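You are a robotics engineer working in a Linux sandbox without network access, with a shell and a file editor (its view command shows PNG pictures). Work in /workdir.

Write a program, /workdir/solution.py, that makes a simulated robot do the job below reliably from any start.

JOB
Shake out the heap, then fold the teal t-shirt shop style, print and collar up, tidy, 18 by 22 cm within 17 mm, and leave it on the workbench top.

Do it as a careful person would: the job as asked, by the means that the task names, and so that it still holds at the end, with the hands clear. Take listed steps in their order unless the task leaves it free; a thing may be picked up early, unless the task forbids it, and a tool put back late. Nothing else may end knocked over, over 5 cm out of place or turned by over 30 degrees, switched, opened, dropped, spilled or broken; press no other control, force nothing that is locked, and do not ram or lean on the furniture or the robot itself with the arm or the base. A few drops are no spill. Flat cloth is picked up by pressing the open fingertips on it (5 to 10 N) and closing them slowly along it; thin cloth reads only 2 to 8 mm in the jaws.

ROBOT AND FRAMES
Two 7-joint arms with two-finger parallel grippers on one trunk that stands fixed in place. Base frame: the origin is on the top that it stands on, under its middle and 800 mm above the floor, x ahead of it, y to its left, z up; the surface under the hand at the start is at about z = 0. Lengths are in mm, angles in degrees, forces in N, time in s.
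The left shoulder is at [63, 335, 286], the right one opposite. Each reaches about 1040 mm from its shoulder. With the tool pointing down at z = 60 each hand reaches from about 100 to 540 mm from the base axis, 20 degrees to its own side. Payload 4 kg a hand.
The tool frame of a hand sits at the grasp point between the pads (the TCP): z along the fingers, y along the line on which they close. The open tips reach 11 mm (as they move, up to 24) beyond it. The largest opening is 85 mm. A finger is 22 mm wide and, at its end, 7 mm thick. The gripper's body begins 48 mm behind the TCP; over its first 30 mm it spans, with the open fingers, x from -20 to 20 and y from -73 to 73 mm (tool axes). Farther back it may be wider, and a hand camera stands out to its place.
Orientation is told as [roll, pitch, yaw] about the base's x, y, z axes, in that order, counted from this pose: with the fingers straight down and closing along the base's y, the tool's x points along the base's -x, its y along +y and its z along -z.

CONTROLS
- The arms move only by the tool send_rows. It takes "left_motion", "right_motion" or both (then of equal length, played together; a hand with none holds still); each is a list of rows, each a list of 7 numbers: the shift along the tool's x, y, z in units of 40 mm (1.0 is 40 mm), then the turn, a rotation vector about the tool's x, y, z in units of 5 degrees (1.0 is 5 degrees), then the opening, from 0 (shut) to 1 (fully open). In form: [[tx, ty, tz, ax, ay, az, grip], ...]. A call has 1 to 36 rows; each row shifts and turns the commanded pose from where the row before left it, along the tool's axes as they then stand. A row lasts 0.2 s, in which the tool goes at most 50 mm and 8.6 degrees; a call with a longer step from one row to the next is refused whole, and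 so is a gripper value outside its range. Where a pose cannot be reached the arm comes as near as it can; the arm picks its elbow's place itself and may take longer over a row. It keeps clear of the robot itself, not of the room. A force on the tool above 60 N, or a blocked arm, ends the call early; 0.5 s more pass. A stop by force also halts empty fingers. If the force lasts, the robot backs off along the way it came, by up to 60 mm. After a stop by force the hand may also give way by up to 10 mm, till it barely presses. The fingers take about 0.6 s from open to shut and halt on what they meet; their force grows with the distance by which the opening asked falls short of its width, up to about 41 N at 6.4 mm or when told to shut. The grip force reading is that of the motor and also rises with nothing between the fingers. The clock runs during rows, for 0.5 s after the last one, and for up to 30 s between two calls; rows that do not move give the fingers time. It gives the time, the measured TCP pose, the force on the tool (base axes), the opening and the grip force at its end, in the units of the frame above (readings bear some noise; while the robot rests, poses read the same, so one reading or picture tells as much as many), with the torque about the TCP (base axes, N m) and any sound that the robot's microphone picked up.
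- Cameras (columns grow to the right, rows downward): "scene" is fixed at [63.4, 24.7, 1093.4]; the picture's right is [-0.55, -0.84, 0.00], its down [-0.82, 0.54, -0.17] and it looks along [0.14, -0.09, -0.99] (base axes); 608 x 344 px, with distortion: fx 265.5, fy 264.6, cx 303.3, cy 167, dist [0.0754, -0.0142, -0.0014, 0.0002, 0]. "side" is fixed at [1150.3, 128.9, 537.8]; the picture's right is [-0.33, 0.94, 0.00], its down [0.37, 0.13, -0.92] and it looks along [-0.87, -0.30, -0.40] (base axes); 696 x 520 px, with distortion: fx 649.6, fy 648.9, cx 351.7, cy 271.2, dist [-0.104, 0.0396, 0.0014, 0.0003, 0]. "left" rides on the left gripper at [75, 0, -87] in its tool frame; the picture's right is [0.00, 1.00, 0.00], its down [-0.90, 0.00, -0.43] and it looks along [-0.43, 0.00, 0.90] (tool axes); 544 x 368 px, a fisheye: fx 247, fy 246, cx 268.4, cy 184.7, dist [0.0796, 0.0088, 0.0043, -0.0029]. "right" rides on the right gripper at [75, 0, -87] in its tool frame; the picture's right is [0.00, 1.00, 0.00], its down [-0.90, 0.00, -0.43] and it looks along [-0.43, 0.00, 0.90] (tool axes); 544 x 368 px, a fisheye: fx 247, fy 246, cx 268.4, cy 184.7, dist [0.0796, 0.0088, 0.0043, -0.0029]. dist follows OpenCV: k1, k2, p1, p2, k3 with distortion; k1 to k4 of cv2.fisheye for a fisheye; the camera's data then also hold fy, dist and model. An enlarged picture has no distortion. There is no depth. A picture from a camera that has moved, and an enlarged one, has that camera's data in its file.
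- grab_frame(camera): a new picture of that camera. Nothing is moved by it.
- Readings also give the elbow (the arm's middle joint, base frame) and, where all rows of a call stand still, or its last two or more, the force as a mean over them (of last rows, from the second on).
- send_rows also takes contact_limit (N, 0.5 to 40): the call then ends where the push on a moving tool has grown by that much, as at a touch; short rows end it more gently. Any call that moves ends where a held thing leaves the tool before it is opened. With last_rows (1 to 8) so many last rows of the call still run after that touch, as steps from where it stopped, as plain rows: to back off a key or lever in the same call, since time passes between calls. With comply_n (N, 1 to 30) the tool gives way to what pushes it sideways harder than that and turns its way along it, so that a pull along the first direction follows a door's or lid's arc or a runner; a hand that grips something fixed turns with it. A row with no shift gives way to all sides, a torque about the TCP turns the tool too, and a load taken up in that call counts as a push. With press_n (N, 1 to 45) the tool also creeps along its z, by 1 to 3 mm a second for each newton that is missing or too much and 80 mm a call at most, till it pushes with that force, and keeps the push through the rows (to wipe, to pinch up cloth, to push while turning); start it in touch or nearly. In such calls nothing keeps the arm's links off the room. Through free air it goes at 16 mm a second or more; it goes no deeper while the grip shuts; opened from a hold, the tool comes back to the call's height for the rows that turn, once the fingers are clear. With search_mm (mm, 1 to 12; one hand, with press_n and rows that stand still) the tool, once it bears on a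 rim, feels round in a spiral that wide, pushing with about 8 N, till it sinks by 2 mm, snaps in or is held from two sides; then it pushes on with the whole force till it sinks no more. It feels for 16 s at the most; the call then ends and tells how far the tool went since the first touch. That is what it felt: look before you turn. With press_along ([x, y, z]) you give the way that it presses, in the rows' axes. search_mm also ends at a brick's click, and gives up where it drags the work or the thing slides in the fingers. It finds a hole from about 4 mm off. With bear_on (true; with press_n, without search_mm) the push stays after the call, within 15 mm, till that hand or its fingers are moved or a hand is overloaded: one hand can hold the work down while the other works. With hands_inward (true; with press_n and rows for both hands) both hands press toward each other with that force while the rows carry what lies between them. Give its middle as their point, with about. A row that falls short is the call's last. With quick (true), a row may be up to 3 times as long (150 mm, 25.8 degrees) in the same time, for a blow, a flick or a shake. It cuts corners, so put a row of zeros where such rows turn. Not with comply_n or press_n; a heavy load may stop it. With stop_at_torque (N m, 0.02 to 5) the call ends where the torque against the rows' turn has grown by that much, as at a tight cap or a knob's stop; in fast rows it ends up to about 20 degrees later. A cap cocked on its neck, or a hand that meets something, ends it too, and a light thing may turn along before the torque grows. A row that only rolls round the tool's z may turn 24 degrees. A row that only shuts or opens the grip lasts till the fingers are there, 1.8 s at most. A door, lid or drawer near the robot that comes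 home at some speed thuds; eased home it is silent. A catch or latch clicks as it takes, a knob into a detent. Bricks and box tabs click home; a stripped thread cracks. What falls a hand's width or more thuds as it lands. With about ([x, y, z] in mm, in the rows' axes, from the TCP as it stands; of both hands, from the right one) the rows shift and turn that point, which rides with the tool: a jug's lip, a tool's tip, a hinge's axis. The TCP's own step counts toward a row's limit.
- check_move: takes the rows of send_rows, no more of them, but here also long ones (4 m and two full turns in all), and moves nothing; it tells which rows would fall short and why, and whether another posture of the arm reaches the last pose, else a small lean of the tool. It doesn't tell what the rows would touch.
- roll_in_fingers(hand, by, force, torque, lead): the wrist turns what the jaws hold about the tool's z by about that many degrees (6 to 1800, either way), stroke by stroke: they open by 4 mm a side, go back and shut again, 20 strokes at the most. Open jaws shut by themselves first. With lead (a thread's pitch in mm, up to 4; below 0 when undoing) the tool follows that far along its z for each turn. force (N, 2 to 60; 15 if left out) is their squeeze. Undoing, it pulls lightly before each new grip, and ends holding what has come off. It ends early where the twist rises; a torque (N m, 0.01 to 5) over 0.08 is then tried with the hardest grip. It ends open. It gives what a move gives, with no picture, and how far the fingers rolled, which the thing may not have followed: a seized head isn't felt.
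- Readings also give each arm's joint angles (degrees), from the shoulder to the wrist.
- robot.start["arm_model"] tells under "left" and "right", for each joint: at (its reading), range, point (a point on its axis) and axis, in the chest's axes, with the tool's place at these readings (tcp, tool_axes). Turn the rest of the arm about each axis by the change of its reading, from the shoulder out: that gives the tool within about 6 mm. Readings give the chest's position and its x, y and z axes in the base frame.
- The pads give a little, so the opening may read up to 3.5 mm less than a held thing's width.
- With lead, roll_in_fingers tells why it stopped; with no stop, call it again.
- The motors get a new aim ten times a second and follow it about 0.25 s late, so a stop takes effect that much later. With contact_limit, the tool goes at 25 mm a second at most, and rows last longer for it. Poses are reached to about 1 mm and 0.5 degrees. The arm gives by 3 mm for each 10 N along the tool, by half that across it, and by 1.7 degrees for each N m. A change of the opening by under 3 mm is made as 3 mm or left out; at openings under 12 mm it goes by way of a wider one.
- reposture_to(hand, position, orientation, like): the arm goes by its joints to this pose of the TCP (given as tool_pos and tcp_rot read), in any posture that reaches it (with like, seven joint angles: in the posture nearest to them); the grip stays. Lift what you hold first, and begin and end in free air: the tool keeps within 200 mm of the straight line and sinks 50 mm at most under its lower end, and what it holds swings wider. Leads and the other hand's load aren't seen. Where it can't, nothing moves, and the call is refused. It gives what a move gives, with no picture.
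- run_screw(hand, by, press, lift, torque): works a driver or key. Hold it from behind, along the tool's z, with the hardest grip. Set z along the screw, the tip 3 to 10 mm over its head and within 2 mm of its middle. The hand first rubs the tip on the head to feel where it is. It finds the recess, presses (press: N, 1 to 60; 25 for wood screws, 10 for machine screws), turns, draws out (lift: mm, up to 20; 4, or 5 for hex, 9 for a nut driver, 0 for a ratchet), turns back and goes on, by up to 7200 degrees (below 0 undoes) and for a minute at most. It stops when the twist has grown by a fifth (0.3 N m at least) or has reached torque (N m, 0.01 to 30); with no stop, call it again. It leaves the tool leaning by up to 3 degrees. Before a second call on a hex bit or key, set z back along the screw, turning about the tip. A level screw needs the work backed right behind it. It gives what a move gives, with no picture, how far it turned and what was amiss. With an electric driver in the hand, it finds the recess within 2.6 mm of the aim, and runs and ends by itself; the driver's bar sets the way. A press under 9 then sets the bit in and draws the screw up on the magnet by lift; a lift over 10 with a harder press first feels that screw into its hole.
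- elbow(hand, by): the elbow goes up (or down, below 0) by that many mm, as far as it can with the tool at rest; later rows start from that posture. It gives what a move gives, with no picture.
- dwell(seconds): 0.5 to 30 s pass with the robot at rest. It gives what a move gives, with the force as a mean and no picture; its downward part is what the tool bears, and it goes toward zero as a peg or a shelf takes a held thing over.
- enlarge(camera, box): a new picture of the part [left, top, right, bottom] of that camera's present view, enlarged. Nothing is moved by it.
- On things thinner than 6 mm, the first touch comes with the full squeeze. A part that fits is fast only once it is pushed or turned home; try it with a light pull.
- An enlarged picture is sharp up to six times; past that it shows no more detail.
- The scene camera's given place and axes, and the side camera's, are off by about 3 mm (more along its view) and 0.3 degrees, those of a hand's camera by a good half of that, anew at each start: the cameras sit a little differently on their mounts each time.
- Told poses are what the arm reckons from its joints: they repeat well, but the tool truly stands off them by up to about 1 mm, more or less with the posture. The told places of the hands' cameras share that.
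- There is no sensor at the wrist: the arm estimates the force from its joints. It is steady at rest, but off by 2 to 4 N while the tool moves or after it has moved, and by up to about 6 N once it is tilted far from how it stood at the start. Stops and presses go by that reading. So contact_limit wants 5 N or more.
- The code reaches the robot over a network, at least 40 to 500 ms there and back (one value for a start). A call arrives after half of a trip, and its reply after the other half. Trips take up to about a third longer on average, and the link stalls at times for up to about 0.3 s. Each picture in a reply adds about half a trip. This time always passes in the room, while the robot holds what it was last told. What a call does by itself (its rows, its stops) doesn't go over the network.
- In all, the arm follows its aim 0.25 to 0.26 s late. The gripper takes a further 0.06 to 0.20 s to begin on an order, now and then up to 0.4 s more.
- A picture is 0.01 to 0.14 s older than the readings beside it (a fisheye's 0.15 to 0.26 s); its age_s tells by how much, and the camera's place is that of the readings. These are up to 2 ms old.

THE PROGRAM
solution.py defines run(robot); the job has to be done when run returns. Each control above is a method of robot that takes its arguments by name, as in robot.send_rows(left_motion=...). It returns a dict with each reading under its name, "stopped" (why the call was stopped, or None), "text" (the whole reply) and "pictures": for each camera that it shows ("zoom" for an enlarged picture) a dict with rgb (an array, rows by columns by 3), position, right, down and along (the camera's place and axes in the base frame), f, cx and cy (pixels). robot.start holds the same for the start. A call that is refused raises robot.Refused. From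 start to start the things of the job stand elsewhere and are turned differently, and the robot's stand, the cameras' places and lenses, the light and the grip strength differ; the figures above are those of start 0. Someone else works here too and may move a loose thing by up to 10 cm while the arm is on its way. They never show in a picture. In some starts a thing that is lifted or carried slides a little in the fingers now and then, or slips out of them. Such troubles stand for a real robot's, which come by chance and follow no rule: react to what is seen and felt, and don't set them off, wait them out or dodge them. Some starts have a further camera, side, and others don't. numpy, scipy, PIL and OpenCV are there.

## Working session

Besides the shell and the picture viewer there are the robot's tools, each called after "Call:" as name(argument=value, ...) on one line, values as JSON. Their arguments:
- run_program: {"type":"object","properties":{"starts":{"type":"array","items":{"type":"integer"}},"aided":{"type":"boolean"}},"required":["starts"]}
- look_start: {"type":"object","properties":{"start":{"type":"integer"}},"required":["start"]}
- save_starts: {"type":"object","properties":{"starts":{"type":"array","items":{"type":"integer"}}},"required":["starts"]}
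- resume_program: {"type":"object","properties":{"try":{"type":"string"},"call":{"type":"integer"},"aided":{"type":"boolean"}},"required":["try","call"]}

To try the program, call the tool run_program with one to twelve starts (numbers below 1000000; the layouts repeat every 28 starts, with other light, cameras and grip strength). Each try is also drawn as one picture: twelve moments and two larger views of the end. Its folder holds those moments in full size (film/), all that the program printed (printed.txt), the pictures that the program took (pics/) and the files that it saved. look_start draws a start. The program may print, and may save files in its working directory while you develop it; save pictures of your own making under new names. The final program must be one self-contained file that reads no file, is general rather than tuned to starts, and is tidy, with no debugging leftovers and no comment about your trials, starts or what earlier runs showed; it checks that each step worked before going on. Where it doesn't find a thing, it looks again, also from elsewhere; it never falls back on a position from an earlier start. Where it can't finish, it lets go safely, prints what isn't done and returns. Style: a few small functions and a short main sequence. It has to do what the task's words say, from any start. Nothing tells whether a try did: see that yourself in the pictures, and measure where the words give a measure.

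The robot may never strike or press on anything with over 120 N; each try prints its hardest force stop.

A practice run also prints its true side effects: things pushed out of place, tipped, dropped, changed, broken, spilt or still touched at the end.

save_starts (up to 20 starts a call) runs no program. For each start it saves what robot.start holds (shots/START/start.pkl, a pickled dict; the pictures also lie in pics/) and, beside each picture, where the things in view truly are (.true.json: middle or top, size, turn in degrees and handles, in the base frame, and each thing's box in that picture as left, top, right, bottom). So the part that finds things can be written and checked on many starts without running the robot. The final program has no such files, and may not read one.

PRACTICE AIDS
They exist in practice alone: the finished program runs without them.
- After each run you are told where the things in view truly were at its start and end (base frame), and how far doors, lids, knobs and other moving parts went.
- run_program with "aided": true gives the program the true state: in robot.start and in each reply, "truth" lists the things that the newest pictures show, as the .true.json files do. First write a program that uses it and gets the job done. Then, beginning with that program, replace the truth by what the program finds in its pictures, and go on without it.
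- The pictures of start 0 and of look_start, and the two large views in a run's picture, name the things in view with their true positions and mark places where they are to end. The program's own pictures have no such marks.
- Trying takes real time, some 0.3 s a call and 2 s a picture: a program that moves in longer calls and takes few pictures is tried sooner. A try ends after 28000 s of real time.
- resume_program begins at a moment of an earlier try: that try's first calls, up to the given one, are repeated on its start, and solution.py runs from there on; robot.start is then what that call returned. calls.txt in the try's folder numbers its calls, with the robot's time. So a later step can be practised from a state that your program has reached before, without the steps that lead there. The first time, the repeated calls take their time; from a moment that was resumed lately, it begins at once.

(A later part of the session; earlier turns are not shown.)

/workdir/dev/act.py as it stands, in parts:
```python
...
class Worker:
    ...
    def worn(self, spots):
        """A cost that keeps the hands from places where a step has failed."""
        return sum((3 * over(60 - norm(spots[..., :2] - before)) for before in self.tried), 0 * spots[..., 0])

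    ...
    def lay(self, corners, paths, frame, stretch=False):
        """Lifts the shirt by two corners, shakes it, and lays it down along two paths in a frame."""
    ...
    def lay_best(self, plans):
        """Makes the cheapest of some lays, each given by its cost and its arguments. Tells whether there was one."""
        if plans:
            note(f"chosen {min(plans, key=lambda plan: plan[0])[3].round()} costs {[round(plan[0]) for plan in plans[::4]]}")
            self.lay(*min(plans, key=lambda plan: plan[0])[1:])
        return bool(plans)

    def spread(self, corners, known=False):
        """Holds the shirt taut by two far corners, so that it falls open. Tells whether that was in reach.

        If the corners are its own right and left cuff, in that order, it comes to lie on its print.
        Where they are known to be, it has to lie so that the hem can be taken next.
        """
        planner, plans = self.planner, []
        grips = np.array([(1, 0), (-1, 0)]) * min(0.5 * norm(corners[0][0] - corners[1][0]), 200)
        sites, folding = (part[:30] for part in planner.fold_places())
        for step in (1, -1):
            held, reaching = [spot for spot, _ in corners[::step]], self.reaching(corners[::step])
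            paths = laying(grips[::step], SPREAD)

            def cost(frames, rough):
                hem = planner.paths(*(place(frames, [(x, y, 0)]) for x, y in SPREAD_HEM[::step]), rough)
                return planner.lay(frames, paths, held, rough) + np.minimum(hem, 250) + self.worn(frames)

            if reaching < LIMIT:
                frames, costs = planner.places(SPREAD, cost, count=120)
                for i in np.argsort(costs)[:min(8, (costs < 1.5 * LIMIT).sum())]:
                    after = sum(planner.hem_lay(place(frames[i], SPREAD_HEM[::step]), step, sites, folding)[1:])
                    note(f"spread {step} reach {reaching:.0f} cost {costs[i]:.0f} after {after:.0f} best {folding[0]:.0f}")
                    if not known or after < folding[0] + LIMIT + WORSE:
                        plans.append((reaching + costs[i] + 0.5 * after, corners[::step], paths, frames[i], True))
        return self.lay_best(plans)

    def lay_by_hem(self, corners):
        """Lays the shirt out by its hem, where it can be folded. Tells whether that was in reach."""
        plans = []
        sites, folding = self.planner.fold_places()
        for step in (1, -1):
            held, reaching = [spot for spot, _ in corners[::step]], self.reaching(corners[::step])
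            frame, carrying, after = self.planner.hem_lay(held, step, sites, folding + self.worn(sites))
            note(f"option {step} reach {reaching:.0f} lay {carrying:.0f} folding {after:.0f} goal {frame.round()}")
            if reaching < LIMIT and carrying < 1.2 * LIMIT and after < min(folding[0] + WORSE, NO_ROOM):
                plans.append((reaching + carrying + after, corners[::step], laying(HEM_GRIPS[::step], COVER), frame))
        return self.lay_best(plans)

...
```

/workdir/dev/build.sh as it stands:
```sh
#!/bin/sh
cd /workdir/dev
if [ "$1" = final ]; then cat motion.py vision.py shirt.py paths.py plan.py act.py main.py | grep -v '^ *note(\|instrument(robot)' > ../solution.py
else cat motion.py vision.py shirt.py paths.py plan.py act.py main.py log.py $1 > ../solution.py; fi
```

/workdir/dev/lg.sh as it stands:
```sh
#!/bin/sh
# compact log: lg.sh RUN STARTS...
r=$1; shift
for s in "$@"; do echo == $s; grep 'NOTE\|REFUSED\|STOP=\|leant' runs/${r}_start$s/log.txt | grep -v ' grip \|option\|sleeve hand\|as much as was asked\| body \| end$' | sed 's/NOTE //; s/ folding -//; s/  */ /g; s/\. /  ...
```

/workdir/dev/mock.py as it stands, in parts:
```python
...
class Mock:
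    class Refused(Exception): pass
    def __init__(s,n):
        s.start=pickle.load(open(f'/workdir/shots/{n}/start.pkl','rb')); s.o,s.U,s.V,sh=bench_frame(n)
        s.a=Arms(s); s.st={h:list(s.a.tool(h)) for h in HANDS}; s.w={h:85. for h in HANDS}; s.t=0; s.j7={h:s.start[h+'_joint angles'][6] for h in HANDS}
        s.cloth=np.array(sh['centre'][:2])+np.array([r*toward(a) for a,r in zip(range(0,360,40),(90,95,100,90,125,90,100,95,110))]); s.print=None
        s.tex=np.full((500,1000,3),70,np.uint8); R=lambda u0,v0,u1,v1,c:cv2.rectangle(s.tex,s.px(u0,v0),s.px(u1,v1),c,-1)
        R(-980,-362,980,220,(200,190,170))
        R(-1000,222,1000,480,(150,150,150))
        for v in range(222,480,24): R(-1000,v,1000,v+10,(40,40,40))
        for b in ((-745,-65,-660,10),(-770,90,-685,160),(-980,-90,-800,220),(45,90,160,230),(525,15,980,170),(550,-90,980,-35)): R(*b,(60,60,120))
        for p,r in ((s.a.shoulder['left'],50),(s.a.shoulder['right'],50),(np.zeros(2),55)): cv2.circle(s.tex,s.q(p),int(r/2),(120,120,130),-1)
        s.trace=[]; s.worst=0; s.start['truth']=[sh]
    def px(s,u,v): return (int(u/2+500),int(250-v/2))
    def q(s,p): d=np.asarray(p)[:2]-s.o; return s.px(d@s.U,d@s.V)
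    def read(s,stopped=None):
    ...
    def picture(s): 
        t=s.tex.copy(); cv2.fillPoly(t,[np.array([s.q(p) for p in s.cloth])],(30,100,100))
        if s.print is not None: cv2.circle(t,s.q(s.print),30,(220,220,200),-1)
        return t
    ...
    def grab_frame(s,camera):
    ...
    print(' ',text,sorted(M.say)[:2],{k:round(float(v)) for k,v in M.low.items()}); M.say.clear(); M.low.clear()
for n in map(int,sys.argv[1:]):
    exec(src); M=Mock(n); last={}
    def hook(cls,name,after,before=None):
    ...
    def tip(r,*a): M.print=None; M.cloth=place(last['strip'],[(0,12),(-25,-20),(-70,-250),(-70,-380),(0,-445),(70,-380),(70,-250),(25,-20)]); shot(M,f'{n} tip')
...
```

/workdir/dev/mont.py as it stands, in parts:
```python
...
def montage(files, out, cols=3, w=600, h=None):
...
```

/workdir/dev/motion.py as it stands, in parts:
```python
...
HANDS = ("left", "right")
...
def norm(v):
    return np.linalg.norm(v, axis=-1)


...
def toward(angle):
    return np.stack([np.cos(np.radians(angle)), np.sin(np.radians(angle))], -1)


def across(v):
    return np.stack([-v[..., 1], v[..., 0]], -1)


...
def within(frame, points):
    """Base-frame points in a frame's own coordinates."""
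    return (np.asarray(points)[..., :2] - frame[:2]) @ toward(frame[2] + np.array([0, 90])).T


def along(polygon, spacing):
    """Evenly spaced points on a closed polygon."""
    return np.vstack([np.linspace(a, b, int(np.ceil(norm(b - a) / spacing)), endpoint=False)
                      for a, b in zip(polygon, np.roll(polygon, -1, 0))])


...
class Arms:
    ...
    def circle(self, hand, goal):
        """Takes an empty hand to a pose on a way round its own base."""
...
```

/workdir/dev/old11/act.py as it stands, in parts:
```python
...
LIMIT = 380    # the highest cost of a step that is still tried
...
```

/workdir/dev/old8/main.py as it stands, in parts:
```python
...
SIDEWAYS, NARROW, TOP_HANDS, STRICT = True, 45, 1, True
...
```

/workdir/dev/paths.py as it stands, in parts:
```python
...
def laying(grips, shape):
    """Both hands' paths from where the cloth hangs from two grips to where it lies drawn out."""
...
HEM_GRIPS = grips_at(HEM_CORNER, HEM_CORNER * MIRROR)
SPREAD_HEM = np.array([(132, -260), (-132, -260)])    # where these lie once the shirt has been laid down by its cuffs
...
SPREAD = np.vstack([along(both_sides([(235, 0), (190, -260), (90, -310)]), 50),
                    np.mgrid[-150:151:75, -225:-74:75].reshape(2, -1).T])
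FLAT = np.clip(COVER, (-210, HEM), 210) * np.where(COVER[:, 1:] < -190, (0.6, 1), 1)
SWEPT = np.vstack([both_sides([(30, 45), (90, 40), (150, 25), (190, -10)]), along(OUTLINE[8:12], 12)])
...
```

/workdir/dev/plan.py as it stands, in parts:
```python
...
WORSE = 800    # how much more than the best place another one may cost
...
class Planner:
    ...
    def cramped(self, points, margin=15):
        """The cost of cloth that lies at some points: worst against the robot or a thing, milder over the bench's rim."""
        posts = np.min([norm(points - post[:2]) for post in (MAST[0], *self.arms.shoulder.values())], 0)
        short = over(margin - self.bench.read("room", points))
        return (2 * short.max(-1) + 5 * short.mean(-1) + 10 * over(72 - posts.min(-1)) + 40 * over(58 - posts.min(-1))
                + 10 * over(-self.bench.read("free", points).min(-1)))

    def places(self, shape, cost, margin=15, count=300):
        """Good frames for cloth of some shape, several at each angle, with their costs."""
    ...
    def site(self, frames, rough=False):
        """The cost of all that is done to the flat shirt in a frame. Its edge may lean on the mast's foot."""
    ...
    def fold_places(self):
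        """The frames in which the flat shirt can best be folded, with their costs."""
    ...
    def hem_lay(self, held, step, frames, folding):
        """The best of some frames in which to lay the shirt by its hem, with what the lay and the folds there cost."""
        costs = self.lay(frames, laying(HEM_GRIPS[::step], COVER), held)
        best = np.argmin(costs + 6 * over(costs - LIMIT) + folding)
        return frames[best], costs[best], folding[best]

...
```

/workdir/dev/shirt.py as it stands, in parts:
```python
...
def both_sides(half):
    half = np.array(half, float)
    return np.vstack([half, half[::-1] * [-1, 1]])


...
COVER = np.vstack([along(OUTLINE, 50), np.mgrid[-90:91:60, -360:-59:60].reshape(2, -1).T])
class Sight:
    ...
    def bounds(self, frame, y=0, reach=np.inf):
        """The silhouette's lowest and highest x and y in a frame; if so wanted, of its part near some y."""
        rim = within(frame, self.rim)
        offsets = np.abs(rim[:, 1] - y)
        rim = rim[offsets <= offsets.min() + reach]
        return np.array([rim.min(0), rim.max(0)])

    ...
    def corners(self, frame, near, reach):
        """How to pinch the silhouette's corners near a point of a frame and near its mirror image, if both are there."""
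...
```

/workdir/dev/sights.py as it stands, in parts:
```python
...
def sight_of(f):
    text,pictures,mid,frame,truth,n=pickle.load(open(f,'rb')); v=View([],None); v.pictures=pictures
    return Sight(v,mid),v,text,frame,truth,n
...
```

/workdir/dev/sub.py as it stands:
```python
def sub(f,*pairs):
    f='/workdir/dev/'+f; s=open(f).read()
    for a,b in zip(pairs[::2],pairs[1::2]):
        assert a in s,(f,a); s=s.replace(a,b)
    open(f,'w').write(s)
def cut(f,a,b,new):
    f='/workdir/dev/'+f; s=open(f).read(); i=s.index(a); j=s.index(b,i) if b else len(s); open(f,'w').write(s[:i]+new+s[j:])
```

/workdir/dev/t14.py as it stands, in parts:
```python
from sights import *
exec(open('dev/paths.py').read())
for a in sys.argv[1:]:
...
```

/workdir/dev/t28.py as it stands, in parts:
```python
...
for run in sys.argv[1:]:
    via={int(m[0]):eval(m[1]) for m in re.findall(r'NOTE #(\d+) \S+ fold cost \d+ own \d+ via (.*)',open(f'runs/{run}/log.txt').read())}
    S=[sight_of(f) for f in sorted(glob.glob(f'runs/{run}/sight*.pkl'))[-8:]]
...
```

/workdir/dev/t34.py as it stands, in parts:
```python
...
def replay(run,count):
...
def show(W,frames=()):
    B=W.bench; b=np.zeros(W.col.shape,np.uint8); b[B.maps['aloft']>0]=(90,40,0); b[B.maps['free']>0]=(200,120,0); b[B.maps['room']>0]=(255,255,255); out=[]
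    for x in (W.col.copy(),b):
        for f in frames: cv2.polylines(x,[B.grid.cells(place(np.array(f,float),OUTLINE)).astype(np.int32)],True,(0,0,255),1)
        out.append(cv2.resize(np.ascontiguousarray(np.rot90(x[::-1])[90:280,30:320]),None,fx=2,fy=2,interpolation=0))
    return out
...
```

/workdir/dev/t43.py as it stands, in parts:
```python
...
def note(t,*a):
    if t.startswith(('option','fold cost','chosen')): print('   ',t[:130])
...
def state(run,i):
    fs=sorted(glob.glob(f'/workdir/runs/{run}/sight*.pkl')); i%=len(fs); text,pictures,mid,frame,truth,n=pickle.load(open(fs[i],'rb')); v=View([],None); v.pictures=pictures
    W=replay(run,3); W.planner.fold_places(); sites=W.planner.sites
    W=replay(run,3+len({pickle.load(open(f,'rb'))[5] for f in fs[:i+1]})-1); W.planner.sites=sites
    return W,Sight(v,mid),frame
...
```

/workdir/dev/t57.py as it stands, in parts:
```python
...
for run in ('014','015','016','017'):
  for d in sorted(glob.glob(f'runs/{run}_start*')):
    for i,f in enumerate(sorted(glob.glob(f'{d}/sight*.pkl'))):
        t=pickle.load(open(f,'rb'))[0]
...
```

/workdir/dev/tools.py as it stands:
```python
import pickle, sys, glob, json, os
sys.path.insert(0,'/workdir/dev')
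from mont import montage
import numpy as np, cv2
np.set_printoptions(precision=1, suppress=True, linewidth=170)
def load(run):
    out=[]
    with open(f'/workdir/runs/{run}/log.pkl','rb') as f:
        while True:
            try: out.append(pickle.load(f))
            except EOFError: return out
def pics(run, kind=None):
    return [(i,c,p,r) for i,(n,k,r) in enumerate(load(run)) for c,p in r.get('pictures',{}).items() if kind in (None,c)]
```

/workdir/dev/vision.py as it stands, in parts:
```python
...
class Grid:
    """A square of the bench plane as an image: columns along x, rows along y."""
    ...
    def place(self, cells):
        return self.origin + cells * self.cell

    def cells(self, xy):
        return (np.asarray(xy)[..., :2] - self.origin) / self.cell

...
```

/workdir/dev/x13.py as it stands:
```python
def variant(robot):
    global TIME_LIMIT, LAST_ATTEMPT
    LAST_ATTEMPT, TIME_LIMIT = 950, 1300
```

```bash
cd /workdir && cat > dev/t58.py <<'E'
# first creases against the pull; print offsets of the packages
from sights import *
import re
Y=(-60,-110,-200,-300,-390)
def edges(s,frame):
    r=within(frame,s.rim); return np.array([[f(r[np.abs(r[:,1]-y)<5,0]) for y in Y] for f in (np.min,np.max)])
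rows=[]
for run in sys.argv[1:]:
  for d in sorted(glob.glob(f'runs/{run}_start*')):
    via={int(m[0]):eval(m[1]) for m in re.findall(r'NOTE #(\d+) \S+ fold cost \d+ own \d+ via (.*)',open(f'{d}/log.txt').read())}
    fs=sorted(glob.glob(f'{d}/sight*.pkl')); T=[pickle.load(open(f,'rb'))[0] for f in fs]
    for i,t in enumerate(T):
        if t.endswith('ready') and i+1<len(T) and 'made 1' in T[i+1]:
            a,b=sight_of(fs[i]),sight_of(fs[i+1]); v=np.array(sorted(via[a[5]],key=lambda p:-p[0][1])); side=np.sign(v[0,0,0]); pull=abs(v[0,1,0]-v[0,0,0]); e=edges(b[0],b[3])
            out=f"{d[5:8]} {d[14:]:>3} side {side:2} pull {pull:3} grips {np.abs(v[:,0,0])} got {(side*e[int(side>0)]).round().astype(int)}"
            for j in range(i+2,min(i+5,len(T))):
                if T[j].startswith('area'): break
                if 'made 2' in T[j]: c=sight_of(fs[j]); e=edges(c[0],c[3]); out+=f" band {(e[1]-e[0]).round().astype(int)}"
                if 'made 3' in T[j]:
                    c=sight_of(fs[j]); out+=f" print {side*np.percentile(within(c[3],c[0].grid.xy[c[0].printed])[:,0],[3,97]).mean():.0f} w {np.ptp(c[0].bounds(c[3])[:,0]):.0f}"; break
            rows.append((pull,out))
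for r in sorted(rows): print(r[1])
E
python3 dev/t58.py 016 017 018
```

```text
016  56 side  1 pull   0 grips [165 128] got [87 86 85 90 93] band [168 169 173 179 178] print 4 w 182
016  56 side -1 pull   0 grips [165 128] got [91 89 93 94 90] band [174 171 173 173 168] print -5 w 180
016  58 side  1 pull   0 grips [155 129] got [102  98  96  94  90] band [171 167 169 165 161] print -10 w 183
016  62 side -1 pull   0 grips [160 118] got [83 83 82 85 66] band [161 161 170 178 171]
016  64 side -1 pull   0 grips [171 128] got [82 83 82 75 62] band [183 170 175 175 170] band [186 176 178 177 170] print 9 w 182
016  65 side -1 pull   0 grips [171 123] got [83 82 84 89 84] band [167 171 178 183 162] print -8 w 188
016  77 side -1 pull   0 grips [158 126] got [78 76 78 81 78] band [167 167 179 180 172] print 0 w 184
016  81 side -1 pull   0 grips [171 113] got [81 83 87 87 79] band [157 162 168 168 170] print -11 w 185
016 101 side -1 pull   0 grips [170 118] got [79 79 80 79 69] band [170 173 176 173 167] print -1 w 185
017 115 side  1 pull   0 grips [164 120] got [84 81 83 85 88] band [181 178 181 184 177] print 13 w 194
017 115 side -1 pull   0 grips [157 127] got [84 86 90 90 88] band [169 168 174 176 170] print 13 w 195
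017 116 side -1 pull   0 grips [158 125] got [ 90  92  97 100  95] band [173 173 176 176 171] print -11 w 189
017 117 side  1 pull   0 grips [170 128] got [89 89 90 92 93] band [172 169 170 171 169] print -4 w 174
017 118 side -1 pull   0 grips [170 124] got [89 89 90 89 79] band [174 174 173 171 162] print -2 w 182
017 120 side -1 pull   0 grips [179 126] got [91 89 91 92 83] band [176 168 169 171 163] print -12 w 177
017 121 side -1 pull   0 grips [152 123] got [81 79 84 88 77] band [172 178 185 190 176] print 3 w 204
017 128 side  1 pull   0 grips [194 131] got [79 79 81 84 82] band [174 176 178 180 171] print 6 w 183
017 129 side -1 pull   0 grips [163 114] got [70 69 74 77 77] band [172 164 174 177 163] print 11 w 193
017 133 side -1 pull   0 grips [169 125] got [77 78 82 89 85] band [177 169 172 174 164] print 3 w 182
017 137 side -1 pull   0 grips [167 118] got [77 76 79 83 58] band [156 161 171 175 160] print -2 w 179
018 142 side  1 pull   0 grips [152 135] got [98 95 93 92 88] band [169 165 168 169 162] print -1 w 187
018 143 side  1 pull   0 grips [165 128] got [87 85 85 92 90] band [167 164 167 173 171] print -13 w 191
018 146 side  1 pull   0 grips [171 127] got [80 79 81 84 81] band [164 164 170 172 159] print 6 w 177
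018 149 side -1 pull   0 grips [183 114] got [74 76 79 83 85] band [175 175 177 173 174] print 2 w 181
018 156 side -1 pull   0 grips [170 128] got [79 83 85 83 79] band [171 173 176 171 168] print 9 w 178
018 157 side -1 pull   0 grips [169 116] got [70 70 73 75 70] band [156 163 173 182 173] print 5 w 187
017 114 side -1 pull  65 grips [178 131] got [88 84 85 86 85] band [174 169 169 170 172] print 7 w 174
017 126 side -1 pull  65 grips [150 124] got [82 82 83 84 82] band [177 177 177 177 173] print 8 w 182
018 140 side  1 pull  65 grips [156 124] got [81 77 77 78 77] band [181 175 175 179 176] print 15 w 184
018 145 side  1 pull  65 grips [166 124] got [70 71 74 78 79] band [177 176 179 180 178] print 4 w 187
016  67 side  1 pull  95 grips [178 122] got [89 88 86 87 80] band [174 172 174 173 162] print 1 w 178
016  67 side -1 pull  95 grips [187 130] got [91 90 90 89 86] band [167 167 167 169 166] print -16 w 184
016  82 side -1 pull  95 grips [161 125] got [79 81 87 92 94] band [163 164 167 171 174] print -3 w 180
017 121 side  1 pull  95 grips [173 127] got [88 87 89 94 88] band [167 166 171 173 163] print 12 w 208
017 126 side -1 pull  95 grips [160 127] got [92 93 92 87 84] band [168 170 171 170 167] print 2 w 177
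018 145 side  1 pull  95 grips [159 127] got [79 77 77 76 69] band [177 175 180 179 160] print 0 w 182
018 147 side  1 pull  95 grips [164 124] got [88 87 89 87 89] band [170 169 173 171 170] print -3 w 175
018 147 side -1 pull  95 grips [161 126] got [87 86 88 91 85] band [166 166 166 166 161] print -8 w 173
018 150 side  1 pull  95 grips [195 129] got [83 83 85 88 88] band [176 174 177 179 174] print 3 w 184
018 151 side -1 pull  95 grips [174 128] got [84 82 81 79 77] band [167 167 164 167 168] print -5 w 176
018 144 side -1 pull 125 grips [161 127] got [83 82 81 80 75] band [170 171 173 170 171] print -5 w 174
```

```bash
cd /workdir && ls runs | grep -E "start(1|29|57|85|113)$"; ls shots/1/pics; python3 - <<'E'
import cv2,glob,numpy as np
fs=sorted(glob.glob('/workdir/shots/1/pics/*.png'))
ims=[cv2.resize(cv2.imread(f),(800,500)) for f in fs]
ims+=[np.zeros_like(ims[0])]*(-len(ims)%2)
cv2.imwrite('/workdir/v/a.png',np.vstack([np.hstack(ims[i:i+2]) for i in range(0,len(ims),2)]))
E
cat dev/t43.py; sh dev/lg.sh 016 57
```

```text
016_start57
000_left.json
000_left.png
000_left.true.json
000_right.json
000_right.png
000_right.true.json
000_scene.json
000_scene.png
000_scene.true.json
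000_side.json
000_side.png
000_side.true.json
# replan the step after some sights of real runs: RUN:sight index ...
from t34 import *
exec(open('/workdir/dev/main.py').read())
import t34
def note(t,*a):
    if t.startswith(('option','fold cost','chosen')): print('   ',t[:130])
t34.note=note
def state(run,i):
    fs=sorted(glob.glob(f'/workdir/runs/{run}/sight*.pkl')); i%=len(fs); text,pictures,mid,frame,truth,n=pickle.load(open(fs[i],'rb')); v=View([],None); v.pictures=pictures
    W=replay(run,3); W.planner.fold_places(); sites=W.planner.sites
    W=replay(run,3+len({pickle.load(open(f,'rb'))[5] for f in fs[:i+1]})-1); W.planner.sites=sites
    return W,Sight(v,mid),frame
if __name__=='__main__':
    ims=[]; np.set_printoptions(precision=0,suppress=True)
    for a in sys.argv[1:]:
        run,i=a.split(':'); W,s,f=state(run,int(i)); got=[]; print(a)
        W.lay=lambda c,p,fr,st=False: got.append(fr); W.shake_out=lambda *a:None
        r='ready' if lies_ready(W,s,f) else open_further(W,s,f,[]); print('  ->',r,got); ims+=show(W,[f]+got)
    montage(ims,'/workdir/v/a.png',4,425)
== 57
#12 t=29.5 area 24980 share 0.19 print 8 []
#36 t=116.4 area 52748 share 0.30 print 316 ['tip']
#52 t=190.6 area 35044 share 0.26 print 700 ['tip']
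#68 t=258.3 area 29380 share 0.21 print 0 ['tip']
#84 t=327.6 area 34732 share 0.22 print 0 ['tip']
#102 t=394.0 area 49640 share 0.29 print 0 ['tip']
```

View /workdir/v/a.png

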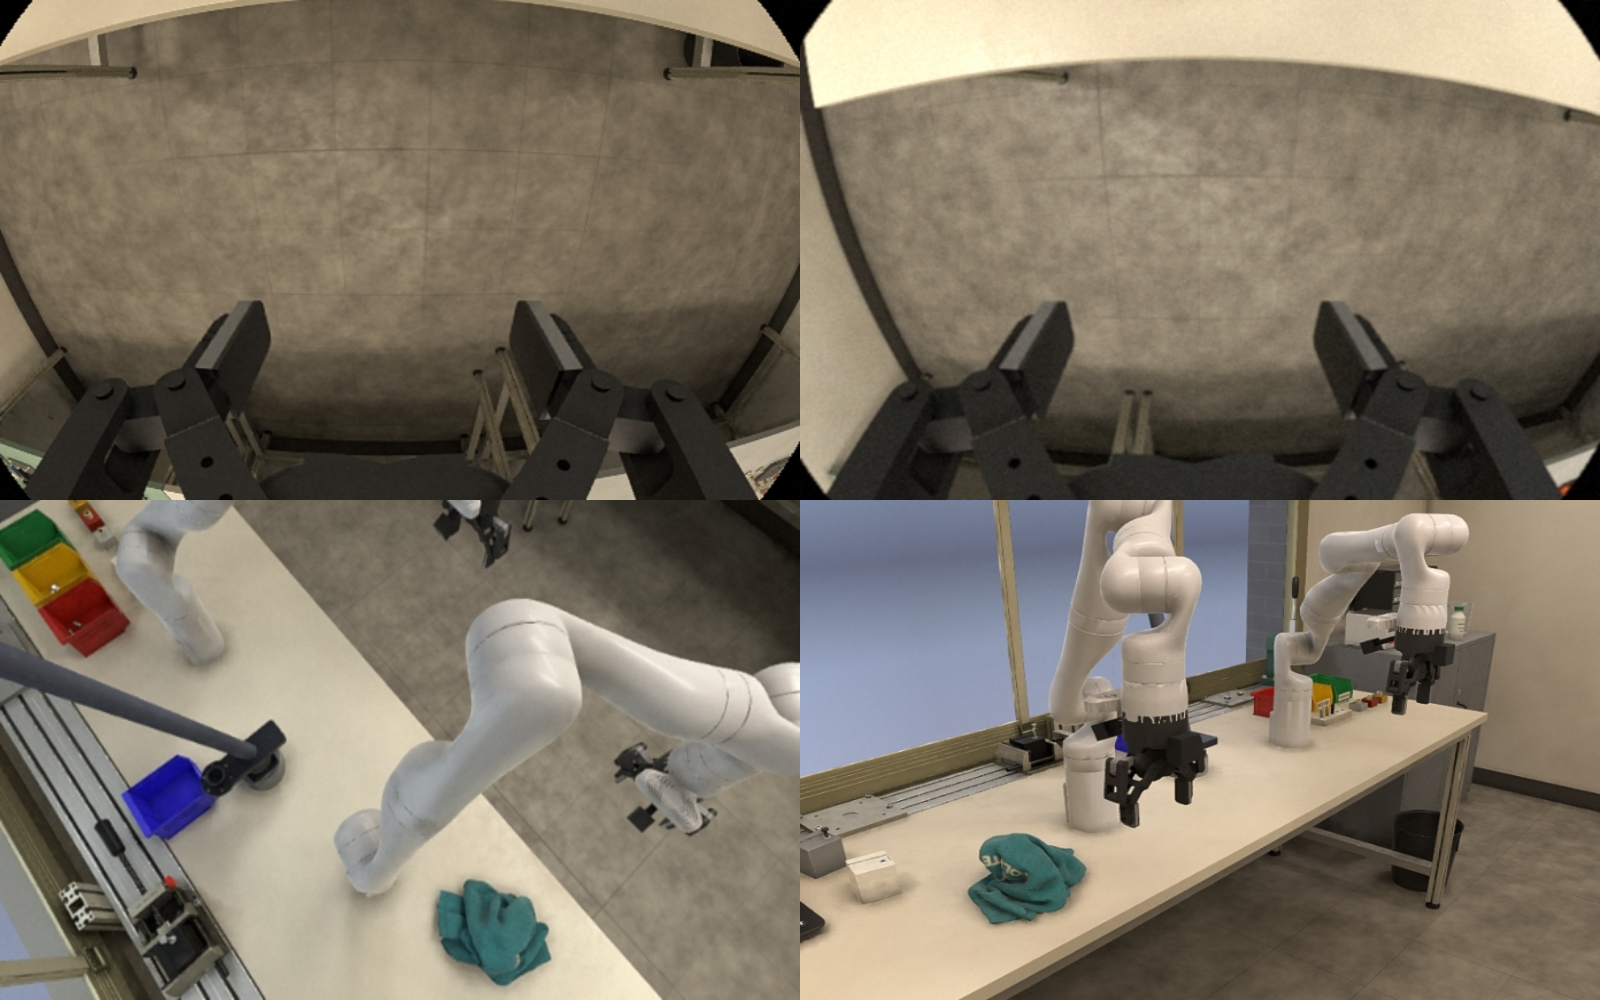

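```bash
cd /workdir && cat dev/t34.py; cat dev/t33.py | head -40
```

```text
# replay a run's looks into a bench map: RUN[:number of views]; gives W (worker) for studies
from tools import *
exec(''.join(open(f'/workdir/dev/{n}.py').read() for n in ('motion','vision','shirt','paths','plan','act'))+'\ndef note(*a): pass')
def replay(run,count):
    L=load(run); R=type('R',(),{'start':L[0][2]})(); W=Worker(R); views=[View([R.start['pictures'][c] for c in ('scene',*HANDS)],W.arms.bodies())]; cur=[]
    for n,k,r in L[1:]+[('x',{},{})]:
        if n=='grab_frame' and k['camera']!='side': cur.append(r['pictures'][k['camera']]); continue
        if cur: views.append(View(cur,W.arms.bodies())); cur=[]
        if len(views)>=count: break
        W.arms.reading.update(r)
    c=W.bench.find_cloth(views[0]); cnt=np.zeros(W.bench.bare.shape); col=np.zeros(cnt.shape+(3,))
    for i in [0,2,1,*range(3,len(views))]:
        v=views[i]; c=W.bench.find_cloth(v) if i>1 else c; W.bench.add(v,c)
        for rgb,seen,close in v.layers(W.bench.grid): seen=grow(seen,-2); cnt+=seen; col+=seen[...,None]*rgb
    W.col=(col/(cnt[...,None]+1e-6))[...,::-1].astype(np.uint8); return W
def show(W,frames=()):
    B=W.bench; b=np.zeros(W.col.shape,np.uint8); b[B.maps['aloft']>0]=(90,40,0); b[B.maps['free']>0]=(200,120,0); b[B.maps['room']>0]=(255,255,255); out=[]
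    for x in (W.col.copy(),b):
        for f in frames: cv2.polylines(x,[B.grid.cells(place(np.array(f,float),OUTLINE)).astype(np.int32)],True,(0,0,255),1)
        out.append(cv2.resize(np.ascontiguousarray(np.rot90(x[::-1])[90:280,30:320]),None,fx=2,fy=2,interpolation=0))
    return out
if __name__=='__main__':
    ims=[]
    for a in sys.argv[1:]:
        run,_,k=a.partition(':'); W=replay(run,int(k or 3)); F,C=W.planner.fold_places(); f=F[np.argmin(C)]; print(a,f,C.min().round()); ims+=show(W,[f])
    montage(ims,'/workdir/v/a.png',4,425)
# breakdown of hem-lay costs in the best frames
import sys; args=sys.argv[1:]; sys.argv=sys.argv[:1]
exec(open('dev/mock.py').read().split("ims=[];")[0].replace("open('solution.py').read()","''.join(open(f'/workdir/dev/{n}.py').read() for n in ('motion','vision','shirt','paths','plan','act'))+'\\ndef note(*a): pass'"))
os.makedirs('/tmp/mock',exist_ok=True); os.chdir('/tmp/mock')
for n in map(int,args):
    M=Mock(n); W=Worker(M); W.survey(); [W.bench.add(W.view_of(np.array(t)),W.cloth) for t in ([300.,0],[250.,-200],[250.,200])]; P=W.planner
    held=place(np.array([80,432,128.]),[(132,-275),(-132,-275)]); held=held[np.argsort(-held[:,1])]
    F,C=P.fold_places(); la=P.lay(F,laying(HEM_GRIPS,COVER)); lb=P.lay(F,laying(HEM_GRIPS,COVER),held); print(n,held)
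    for k,i in enumerate(np.argsort(C+la)[:6]):
        f=F[i]; print(f.round(),f'C {C[i]:.0f} cr {P.cramped(place(f,FLAT)):.0f} lay {la[i]:.0f} {lb[i]:.0f}')
        if k: continue
        paths=[place(f,p[[0,2,4,5]]) for p in laying(HEM_GRIPS,COVER)]
        *leads,turns,kk=P.leads(held,[p[0] for p in paths]); paths=[np.vstack(x) for x in zip(leads,paths)]
        cost,poses=P.leaning(paths); L=[P.posture(h,p,False) for h,p in zip(HANDS,poses)]
        print(' along',cost.round(),'clash',clash(L[0][0],L[1][0]).round(),'crowd',P.crowding(*paths).round(),turns,kk)
        for h,p,(l,k) in zip(HANDS,poses,L):
            ll,st=arm_links(W.arms.shoulder[h],p[:,:3],p[:,4:6])
            print('  ',h,'tips',p[:,:3].round().astype(int).tolist(),'\n     lean',norm(p[:,4:6]).round(),'cost',k.round(),'strain',st.round(),'tight',P.tight(h,p[:,:3]).round(),'mast',apart(ll,MAST).round())
```

```bash
cd /workdir && cat > dev/t59.py <<'E'
# stand C: how far from feasible is each step
from t34 import *
np.set_printoptions(precision=0,suppress=True,linewidth=170)
W=replay('016_start57',7); P=W.planner; print(W.arms.shoulder)
F,C=P.fold_places(); ims=[]
for step in (1,-1):
    la=P.lay(F,laying(HEM_GRIPS[::step],COVER))
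    for i in np.argsort(C+la)[:3]: print('step',step,F[i],f'site {C[i]:.0f} cramped {P.cramped(place(F[i],FLAT)):.0f} lay {la[i]:.0f}')
    def cost(fr,rough): return P.lay(fr,laying(HEM_GRIPS[::step],COVER),None,rough)
    G,D=P.places(FLAT,cost)
    for i in np.argsort(D)[:3]: print('  lay alone',G[i],f'{D[i]:.0f} cramped {P.cramped(place(G[i],FLAT)):.0f} site {P.site(G[i][None])[0]:.0f}')
    ims+=show(W,[F[np.argmin(C+la)],G[np.argmin(D)]])[:1]
for step in (1,-1):
    paths=laying((np.array([(1,0),(-1,0)])*200)[::step],SPREAD)
    def cost(fr,rough):
        return P.lay(fr,paths,None,rough)+np.minimum(P.paths(*(place(fr,[(x,y,0)]) for x,y in SPREAD_HEM[::step]),rough),250)
    G,D=P.places(SPREAD,cost)
    for i in np.argsort(D)[:3]: print('spread',step,G[i],f'{D[i]:.0f} cramped {P.cramped(place(G[i],SPREAD)):.0f} lay {P.lay(G[i],paths):.0f}')
im=show(W)[1]; B=W.bench
ims.append(im)
montage(ims,'/workdir/v/a.png',3,560)
E
rm -f v/a.png; python3 dev/t59.py
```

```text
{'left': array([ 60., 330., 286.]), 'right': array([  60., -330.,  286.])}
step 1 [224. 240.   0.] site 2106 cramped 400 lay 390
step 1 [216. 240.   0.] site 2412 cramped 446 lay 389
step 1 [240. 217.  -8.] site 2402 cramped 430 lay 402
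  lay alone [248. 168. -22.] 709 cramped 281 site 6802
  lay alone [272. 144. -30.] 792 cramped 261 site 9220
  lay alone [ 248. -168. -158.] 805 cramped 341 site 6714
step -1 [296. 168. -22.] site 4122 cramped 342 lay 2218
step -1 [296. 144. -22.] site 4482 cramped 432 lay 2019
step -1 [296. 192. -15.] site 3955 cramped 438 lay 2622
  lay alone [176. -24. 158.] 1054 cramped 331 site 13939
  lay alone [176.   0. 158.] 1056 cramped 331 site 9042
  lay alone [176.   0.  22.] 1064 cramped 331 site 8147
spread 1 [  80. -408.   38.] 1075 cramped 161 lay 664
spread 1 [  56. -432.   45.] 1100 cramped 221 lay 629
spread 1 [  56. -408.   38.] 1130 cramped 329 lay 551
spread -1 [ 320. -624. -120.] 971 cramped 329 lay 511
spread -1 [ 320. -624. -128.] 991 cramped 386 lay 565
spread -1 [ 272. -648. -142.] 1009 cramped 382 lay 599
```

View /workdir/v/a.png

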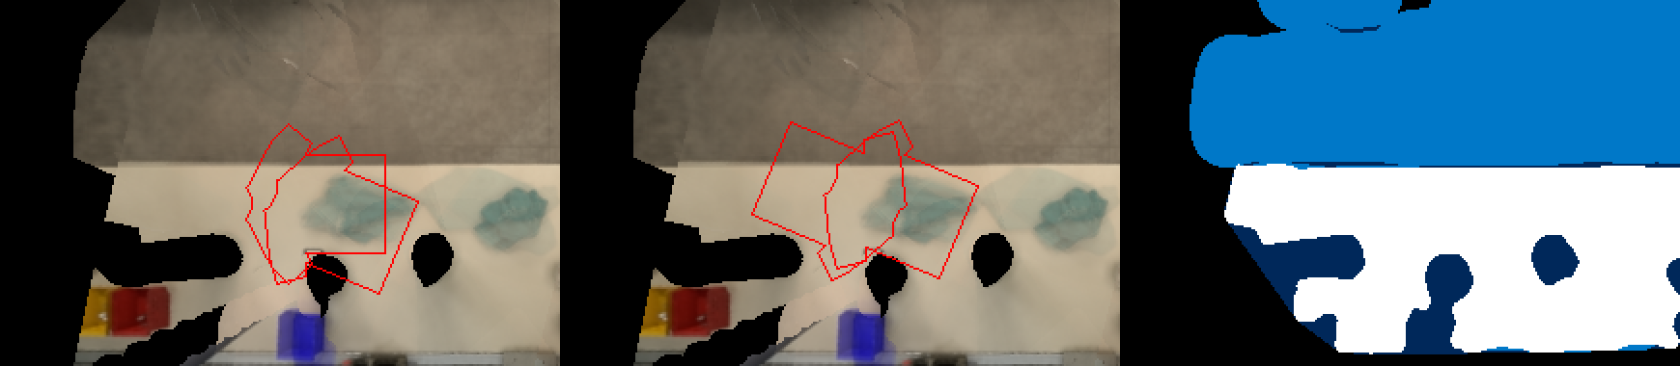

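```bash
cd /workdir && python3 - <<'E'
import sys; sys.path.insert(0,'dev')
from sub import *
sub('mock.py','''        s.a=Arms(s);''','''        if stand:
            heap=np.array([-550.,-220]); s.U=toward(-stand[2]); s.V=across(s.U); s.o=-stand[0]*s.U-stand[1]*s.V; sh['centre'][:2]=s.o+heap[0]*s.U+heap[1]*s.V
        s.a=Arms(s);''','def __init__(s,n):','def __init__(s,n,stand=None):',
'''s.start['truth']=[sh]
''','''s.start['truth']=[sh]
        if stand: s.start['pictures']={c:s.grab_frame(c)['pictures'][c] for c in ('scene',*HANDS)}
''','''for n in map(int,sys.argv[1:]):
    exec(src); M=Mock(n); last={}''','''for n in sys.argv[1:]:
    exec(src); M=Mock(int(n.split(':')[0]),eval(n.split(':')[1]) if ':' in n else None); last={}''')
E
sh dev/build.sh x13.py; (V=1 OUT=b timeout 560 python3 dev/mock.py 0:140,-25,-135 4:-160,-25,-135 2:-460,-25,-45 16:40,-124,135 16:240,-124,135 > /tmp/m1.txt 2>&1 & V=1 timeout 560 python3 dev/mock.py 6:140,-275,90 6:290,-275,90 17:190,-175,90 1:40,25,-90 1:-60,75,-90 > /tmp/m0.txt 2>&1; wait); cat /tmp/m1.txt /tmp/m0.txt | grep "Folded\|Not done\|: sim\|sleeve hand\|Error\|tidy\.\|Starting" | cut -c1-130 | uniq
```

```text
Folded to 177 by 221 mm.
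0:140,-25,-135: sim 175 cpu 43
NOTE #12 t=9.8 sleeve hand 197 134 best place [272. -24.  15.] 75
Folded to 176 by 221 mm.
4:-160,-25,-135: sim 174 cpu 48
NOTE #12 t=9.8 sleeve hand 828 1151 best place [141.  37.  45.] 572
Folded to 177 by 221 mm.
2:-460,-25,-45: sim 179 cpu 53
NOTE #18 t=14.7 sleeve hand 178 246 best place [170.   5. 142.] 122
Folded to 167 by 220 mm.
16:40,-124,135: sim 175 cpu 52
NOTE #12 t=9.8 sleeve hand 260 208 best place [288.  46. 172.] 123
Folded to 171 by 220 mm.
16:240,-124,135: sim 173 cpu 56
NOTE #12 t=9.8 sleeve hand 216 173 best place [296.  48. 172.] 91
```

```bash
cd /workdir && cat > /tmp/mk.sh <<'E'
#!/bin/sh
V=1 OUT=m timeout 200 python3 -u dev/mock.py $1 > "/tmp/mk_$1.txt" 2>&1
E
chmod +x /tmp/mk.sh; rm -f /tmp/mk_*; printf '%s\n' 6:140,-275,90 6:290,-275,90 17:190,-175,90 1:40,25,-90 1:-60,75,-90 1 | xargs -P2 -n1 /tmp/mk.sh; for f in /tmp/mk_*; do echo "== $f"; grep -v "^NOTE\|^PLAN\|^$" $f | cut -c1-110 | head -12; grep "sleeve hand" $f | head -1; done
```

```text
== /tmp/mk_1.txt
  1 tip ['r strain 106 j7 47 z 414', 'r strain 28 j7 68 z 170'] {'strain': 109, 'j7': 131, 'arm': 285, 'mast':
  1 tip ['l strain 106 j7 -58 z 335', 'l strain 123 j7 -46 z 419'] {'strain': 128, 'j7': 74, 'arm': 168, 'mast
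  1 tip ['l strain 22 j7 -0 z 540', 'l strain 33 j7 -65 z 282'] {'strain': 81, 'j7': 147, 'arm': 342, 'mast': 
  1 tip ['l strain 22 j7 -0 z 540', 'l strain 33 j7 -65 z 282'] {'strain': 81, 'j7': 147, 'arm': 342, 'mast': 
  1 tip ['l strain 22 j7 -0 z 540', 'l strain 33 j7 -65 z 282'] {'strain': 81, 'j7': 147, 'arm': 342, 'mast': 
Not done: both hands reach no place with room to spread the shirt
1: sim 176 cpu 89
NOTE #12 t=9.8 sleeve hand 6387 2901 best place [ 216. -266.  172.] 2111
== /tmp/mk_17:190,-175,90.txt
  17:190,-175,90 tip [] {'strain': 0, 'j7': 104, 'arm': 358, 'mast': 342, 'cam': 236, 'post': 248}
  lay [] {'strain': 0, 'j7': 124, 'arm': 132, 'mast': 162, 'cam': 148, 'post': 144}
  17:190,-175,90 tip ['l strain 20 j7 -35 z 310'] {'strain': 23, 'j7': 120, 'arm': 300, 'mast': 303, 'cam': 23
  lay [] {'strain': 0, 'j7': 151, 'arm': 158, 'mast': 217, 'cam': 159, 'post': 155}
  17:190,-175,90 tip [] {'strain': 13, 'j7': 128, 'arm': 298, 'mast': 297, 'cam': 236, 'post': 228}
  lay [] {'strain': 0, 'j7': 147, 'arm': 148, 'mast': 209, 'cam': 148, 'post': 144}
== /tmp/mk_1:-60,75,-90.txt
  1:-60,75,-90 tip ['r strain 122 j7 -49 z 377', 'r strain 53 j7 38 z 347'] {'strain': 123, 'j7': 130, 'arm': 
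  lay [] {'strain': 1, 'j7': 132, 'arm': 152, 'mast': 133, 'cam': 200, 'post': 135}
  lay [] {'strain': 1, 'j7': 151, 'arm': 130, 'mast': 145, 'cam': 133, 'post': 138}
  side [] {'strain': 0, 'j7': 136, 'arm': 286, 'mast': 278, 'cam': 132, 'post': 256}
  side [] {'strain': 0, 'j7': 108, 'arm': 143, 'mast': 112, 'cam': 104, 'post': 67}
  top [] {'strain': 0, 'j7': 146, 'arm': 113, 'mast': 198, 'cam': 139, 'post': 125}
Folded to 177 by 220 mm.
1:-60,75,-90: sim 183 cpu 44
NOTE #12 t=9.8 sleeve hand 1503 696 best place [216. 240.   0.] 571
== /tmp/mk_1:40,25,-90.txt
  1:40,25,-90 tip ['r strain 44 j7 54 z 331'] {'strain': 56, 'j7': 121, 'arm': 285, 'mast': 297, 'cam': 236, '
  1:40,25,-90 tip ['r strain 74 j7 21 z 395', 'r strain 93 j7 -8 z 342'] {'strain': 94, 'j7': 132, 'arm': 303,
  1:40,25,-90 tip ['r strain 74 j7 21 z 395', 'r strain 93 j7 -8 z 342'] {'strain': 94, 'j7': 132, 'arm': 303,
  1:40,25,-90 tip ['r strain 74 j7 21 z 395', 'r strain 93 j7 -8 z 342'] {'strain': 94, 'j7': 132, 'arm': 303,
  1:40,25,-90 tip ['r strain 74 j7 21 z 395', 'r strain 93 j7 -8 z 342'] {'strain': 94, 'j7': 132, 'arm': 303,
Not done: both hands reach no place with room to spread the shirt
1:40,25,-90: sim 178 cpu 60
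NOTE #12 t=9.8 sleeve hand 2705 1463 best place [280. 239.  -8.] 1158
== /tmp/mk_6:140,-275,90.txt
  6:140,-275,90 tip ['l strain 37 j7 -42 z 357'] {'strain': 37, 'j7': 112, 'arm': 358, 'mast': 342, 'cam': 236
  lay [] {'strain': 0, 'j7': 144, 'arm': 190, 'mast': 212, 'cam': 190, 'post': 187}
  lay ['r strain 21 j7 34 z 370'] {'strain': 21, 'j7': 145, 'arm': 133, 'mast': 128, 'cam': 108, 'post': 127}
  side [] {'strain': 0, 'j7': 136, 'arm': 215, 'mast': 242, 'cam': 109, 'post': 202}
  drag [] {'strain': 0, 'j7': 115, 'arm': 278, 'mast': 283, 'cam': 131, 'post': 264}
  side [] {'strain': 3, 'j7': 107, 'arm': 129, 'mast': 131, 'cam': 87, 'post': 83}
  top [] {'strain': 11, 'j7': 114, 'arm': 122, 'mast': 196, 'cam': 77, 'post': 165}
Folded to 168 by 220 mm.
6:140,-275,90: sim 202 cpu 59
NOTE #11 t=9.8 sleeve hand 1750 1326 best place [ 232. -242. -172.] 1229
== /tmp/mk_6:290,-275,90.txt
  6:290,-275,90 tip [] {'strain': 9, 'j7': 104, 'arm': 358, 'mast': 342, 'cam': 236, 'post': 244}
  lay [] {'strain': 0, 'j7': 135, 'arm': 190, 'mast': 211, 'cam': 189, 'post': 186}
  lay [] {'strain': 1, 'j7': 150, 'arm': 143, 'mast': 120, 'cam': 116, 'post': 122}
  side [] {'strain': 0, 'j7': 123, 'arm': 180, 'mast': 256, 'cam': 180, 'post': 211}
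  side ['r strain 17 j7 19 z -0'] {'strain': 17, 'j7': 131, 'arm': 119, 'mast': 106, 'cam': 89, 'post': 69}
  top [] {'strain': 1, 'j7': 140, 'arm': 156, 'mast': 129, 'cam': 95, 'post': 121}
Folded to 168 by 220 mm.
6:290,-275,90: sim 182 cpu 55
NOTE #11 t=9.8 sleeve hand 2940 1024 best place [ 305. -174. -158.] 944
```

```bash
cd /workdir && cat > dev/t60.py <<'E'
# silhouettes after a spread, in the spread's frame
from sights import *
import re
g=Grid((0,-130),700,2); acc={'ends':[], 'cuffs':[]}
for run in ('016','017','018'):
  for d in sorted(glob.glob(f'runs/{run}_start*')):
    ch={int(m[0]):np.array(m[1].split(),float) for m in re.findall(r'NOTE #(\d+) \S+ chosen \[(.*?)\]',open(f'{d}/log.txt').read())}
    fs=sorted(glob.glob(f'{d}/sight*.pkl')); T=[pickle.load(open(f,'rb')) for f in fs]
    for i in range(1,len(T)):
        k=T[i][0].split("'")[-2] if "'" in T[i][0] else ''
        if k in acc and T[i-1][5] in ch and int(T[i][0].split()[1])>85000:
            s=sight_of(fs[i])[0]; acc[k].append(s.grid.read(s.mask,place(ch[T[i-1][5]],g.xy.reshape(-1,2))).reshape(g.xy.shape[:2]))
ims=[]
for k,v in acc.items():
    im=cv2.cvtColor((np.mean(v,0)*255).astype('u1'),cv2.COLOR_GRAY2BGR); print(k,len(v))
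    cv2.polylines(im,[g.cells(both_sides([(235,0),(190,-260),(90,-310)])).astype('i4')],True,(0,0,255),1)
    for p in ((132,-260),(-132,-260),(200,0),(-200,0)): cv2.circle(im,tuple(g.cells(np.array(p)).astype(int)),4,(0,200,0),1)
    ims.append(np.ascontiguousarray(im[::-1]))
montage(ims,'v/a.png',2,600)
E
rm -f v/a.png; python3 dev/t60.py
```

```text
ends 46
cuffs 26
```

View /workdir/v/a.png

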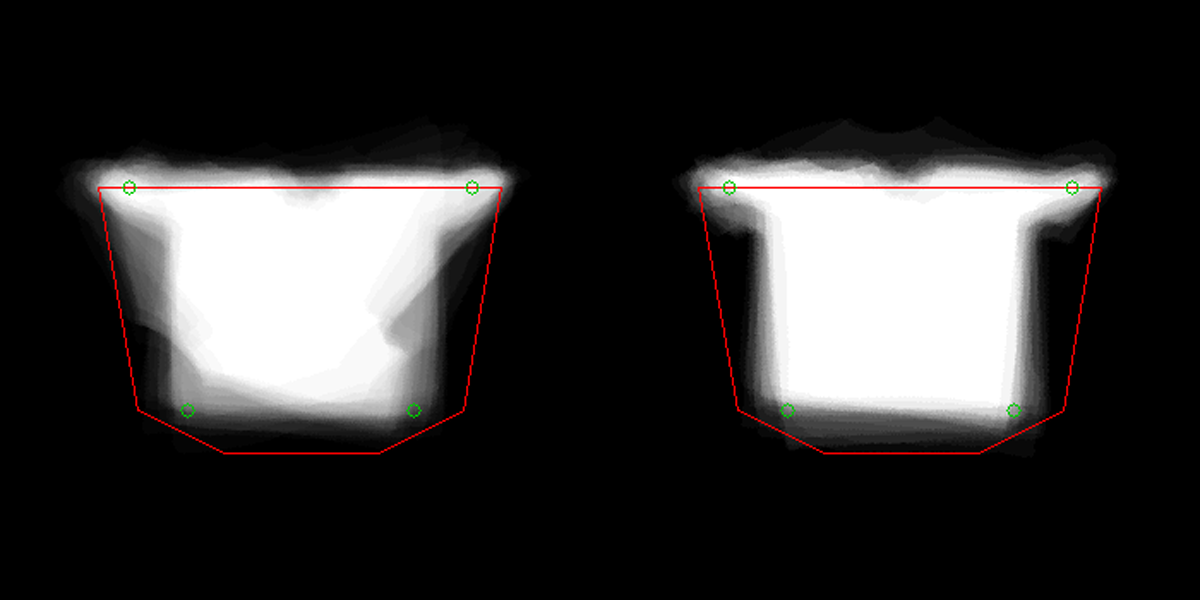

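```bash
cd /workdir && cat > /tmp/e.py <<'E'
import sys; sys.path.insert(0,'/workdir/dev')
from sub import *
sub('paths.py','''FLAT = np.clip''','''NARROW = np.vstack([along(both_sides([(200, 0), (150, -40), (150, -265)]), 40), np.mgrid[-75:76:75, -200:-64:68].reshape(2, -1).T])
FLAT = np.clip''')
cut('act.py','''        planner, plans = self.planner, []
        grips = np.array([(1, 0)''','''    def lay_by_hem''','''        return any(self.lay_best([plan for step in (1, -1) for plan in self.spreads(corners, known, step, *room)])
                   for room in ((SPREAD, 340), (NARROW, 265)))

    def spreads(self, corners, known, step, shape, depth):
        """Plans to spread the shirt, within a shape and from so far behind. Each step is a way to share the corners."""
        planner = self.planner
        held, reaching = [spot for spot, _ in corners[::step]], self.reaching(corners[::step])
        grips = np.array([(step, 0), (-step, 0)]) * min(0.5 * norm(held[0] - held[1]), 200)
        paths = np.maximum(laying(grips, SPREAD), (-np.inf, -depth, 0))

        def cost(frames, rough):
            hem = planner.paths(*(place(frames, [(x, y, 0)]) for x, y in SPREAD_HEM[::step]), rough)
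            return planner.lay(frames, paths, held, rough) + np.minimum(hem, 250) + self.worn(frames)

        if reaching < LIMIT:
            sites, folding = (part[:30] for part in planner.fold_places())
            frames, costs = planner.places(shape, cost, count=120)
            note(f"spreads {step} {depth} reach {reaching:.0f} best {frames[costs.argmin()].round()} {costs.min():.0f} cramped {planner.cramped(place(frames[costs.argmin()], shape)):.0f} lay {planner.lay(frames[costs.argmin()], paths, held):.0f}")
            for i in np.argsort(costs)[:min(8, (costs < 1.5 * LIMIT).sum())]:
                after = sum(planner.hem_lay(place(frames[i], SPREAD_HEM[::step]), step, sites, folding)[1:])
                if not known or after < folding[0] + LIMIT + WORSE:
                    yield reaching + costs[i] + 0.5 * after, corners[::step], paths, frames[i], True

''')
sub('mock.py','''        if s.print is not None: cv2''','''        t[s.px(0,-370)[1]:]=70
        if s.print is not None: cv2''')
E
python3 /tmp/e.py; cat > dev/t61.py <<'E'
# stand C: spread options from the real strip
from t43 import *
np.set_printoptions(precision=0,suppress=True,linewidth=170)
t34.note=lambda t,*a: print('   ',t[:150])
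W,s,f=state('016_start57',1); P=W.planner
ends=s.ends(); corners=[s.tip(e) for e in ends]; print(corners)
for step in (1,-1):
    print('reach',W.reaching(corners[::step]))
    for room in ((SPREAD,340),(NARROW,265)): print([(round(p[0]),p[3]) for p in W.spreads(corners,False,step,*room)][:2])
E
python3 dev/t61.py
```

```text
[(array([ 245., -316.]), array([0., 1.])), (array([ 237., -685.]), array([-0., -1.]))]
reach 0.9118110656738281
    spreads 1 340 reach 1 best [  56. -432.   45.] 1096 cramped 223 lay 623
[]
    spreads 1 265 reach 1 best [ -40. -360.   60.] 377 cramped 265 lay 100
[(1562, array([ -40., -360.,   60.])), (1626, array([   8., -264.,   68.]))]
reach 1605.2187836571613
[]
[]
```

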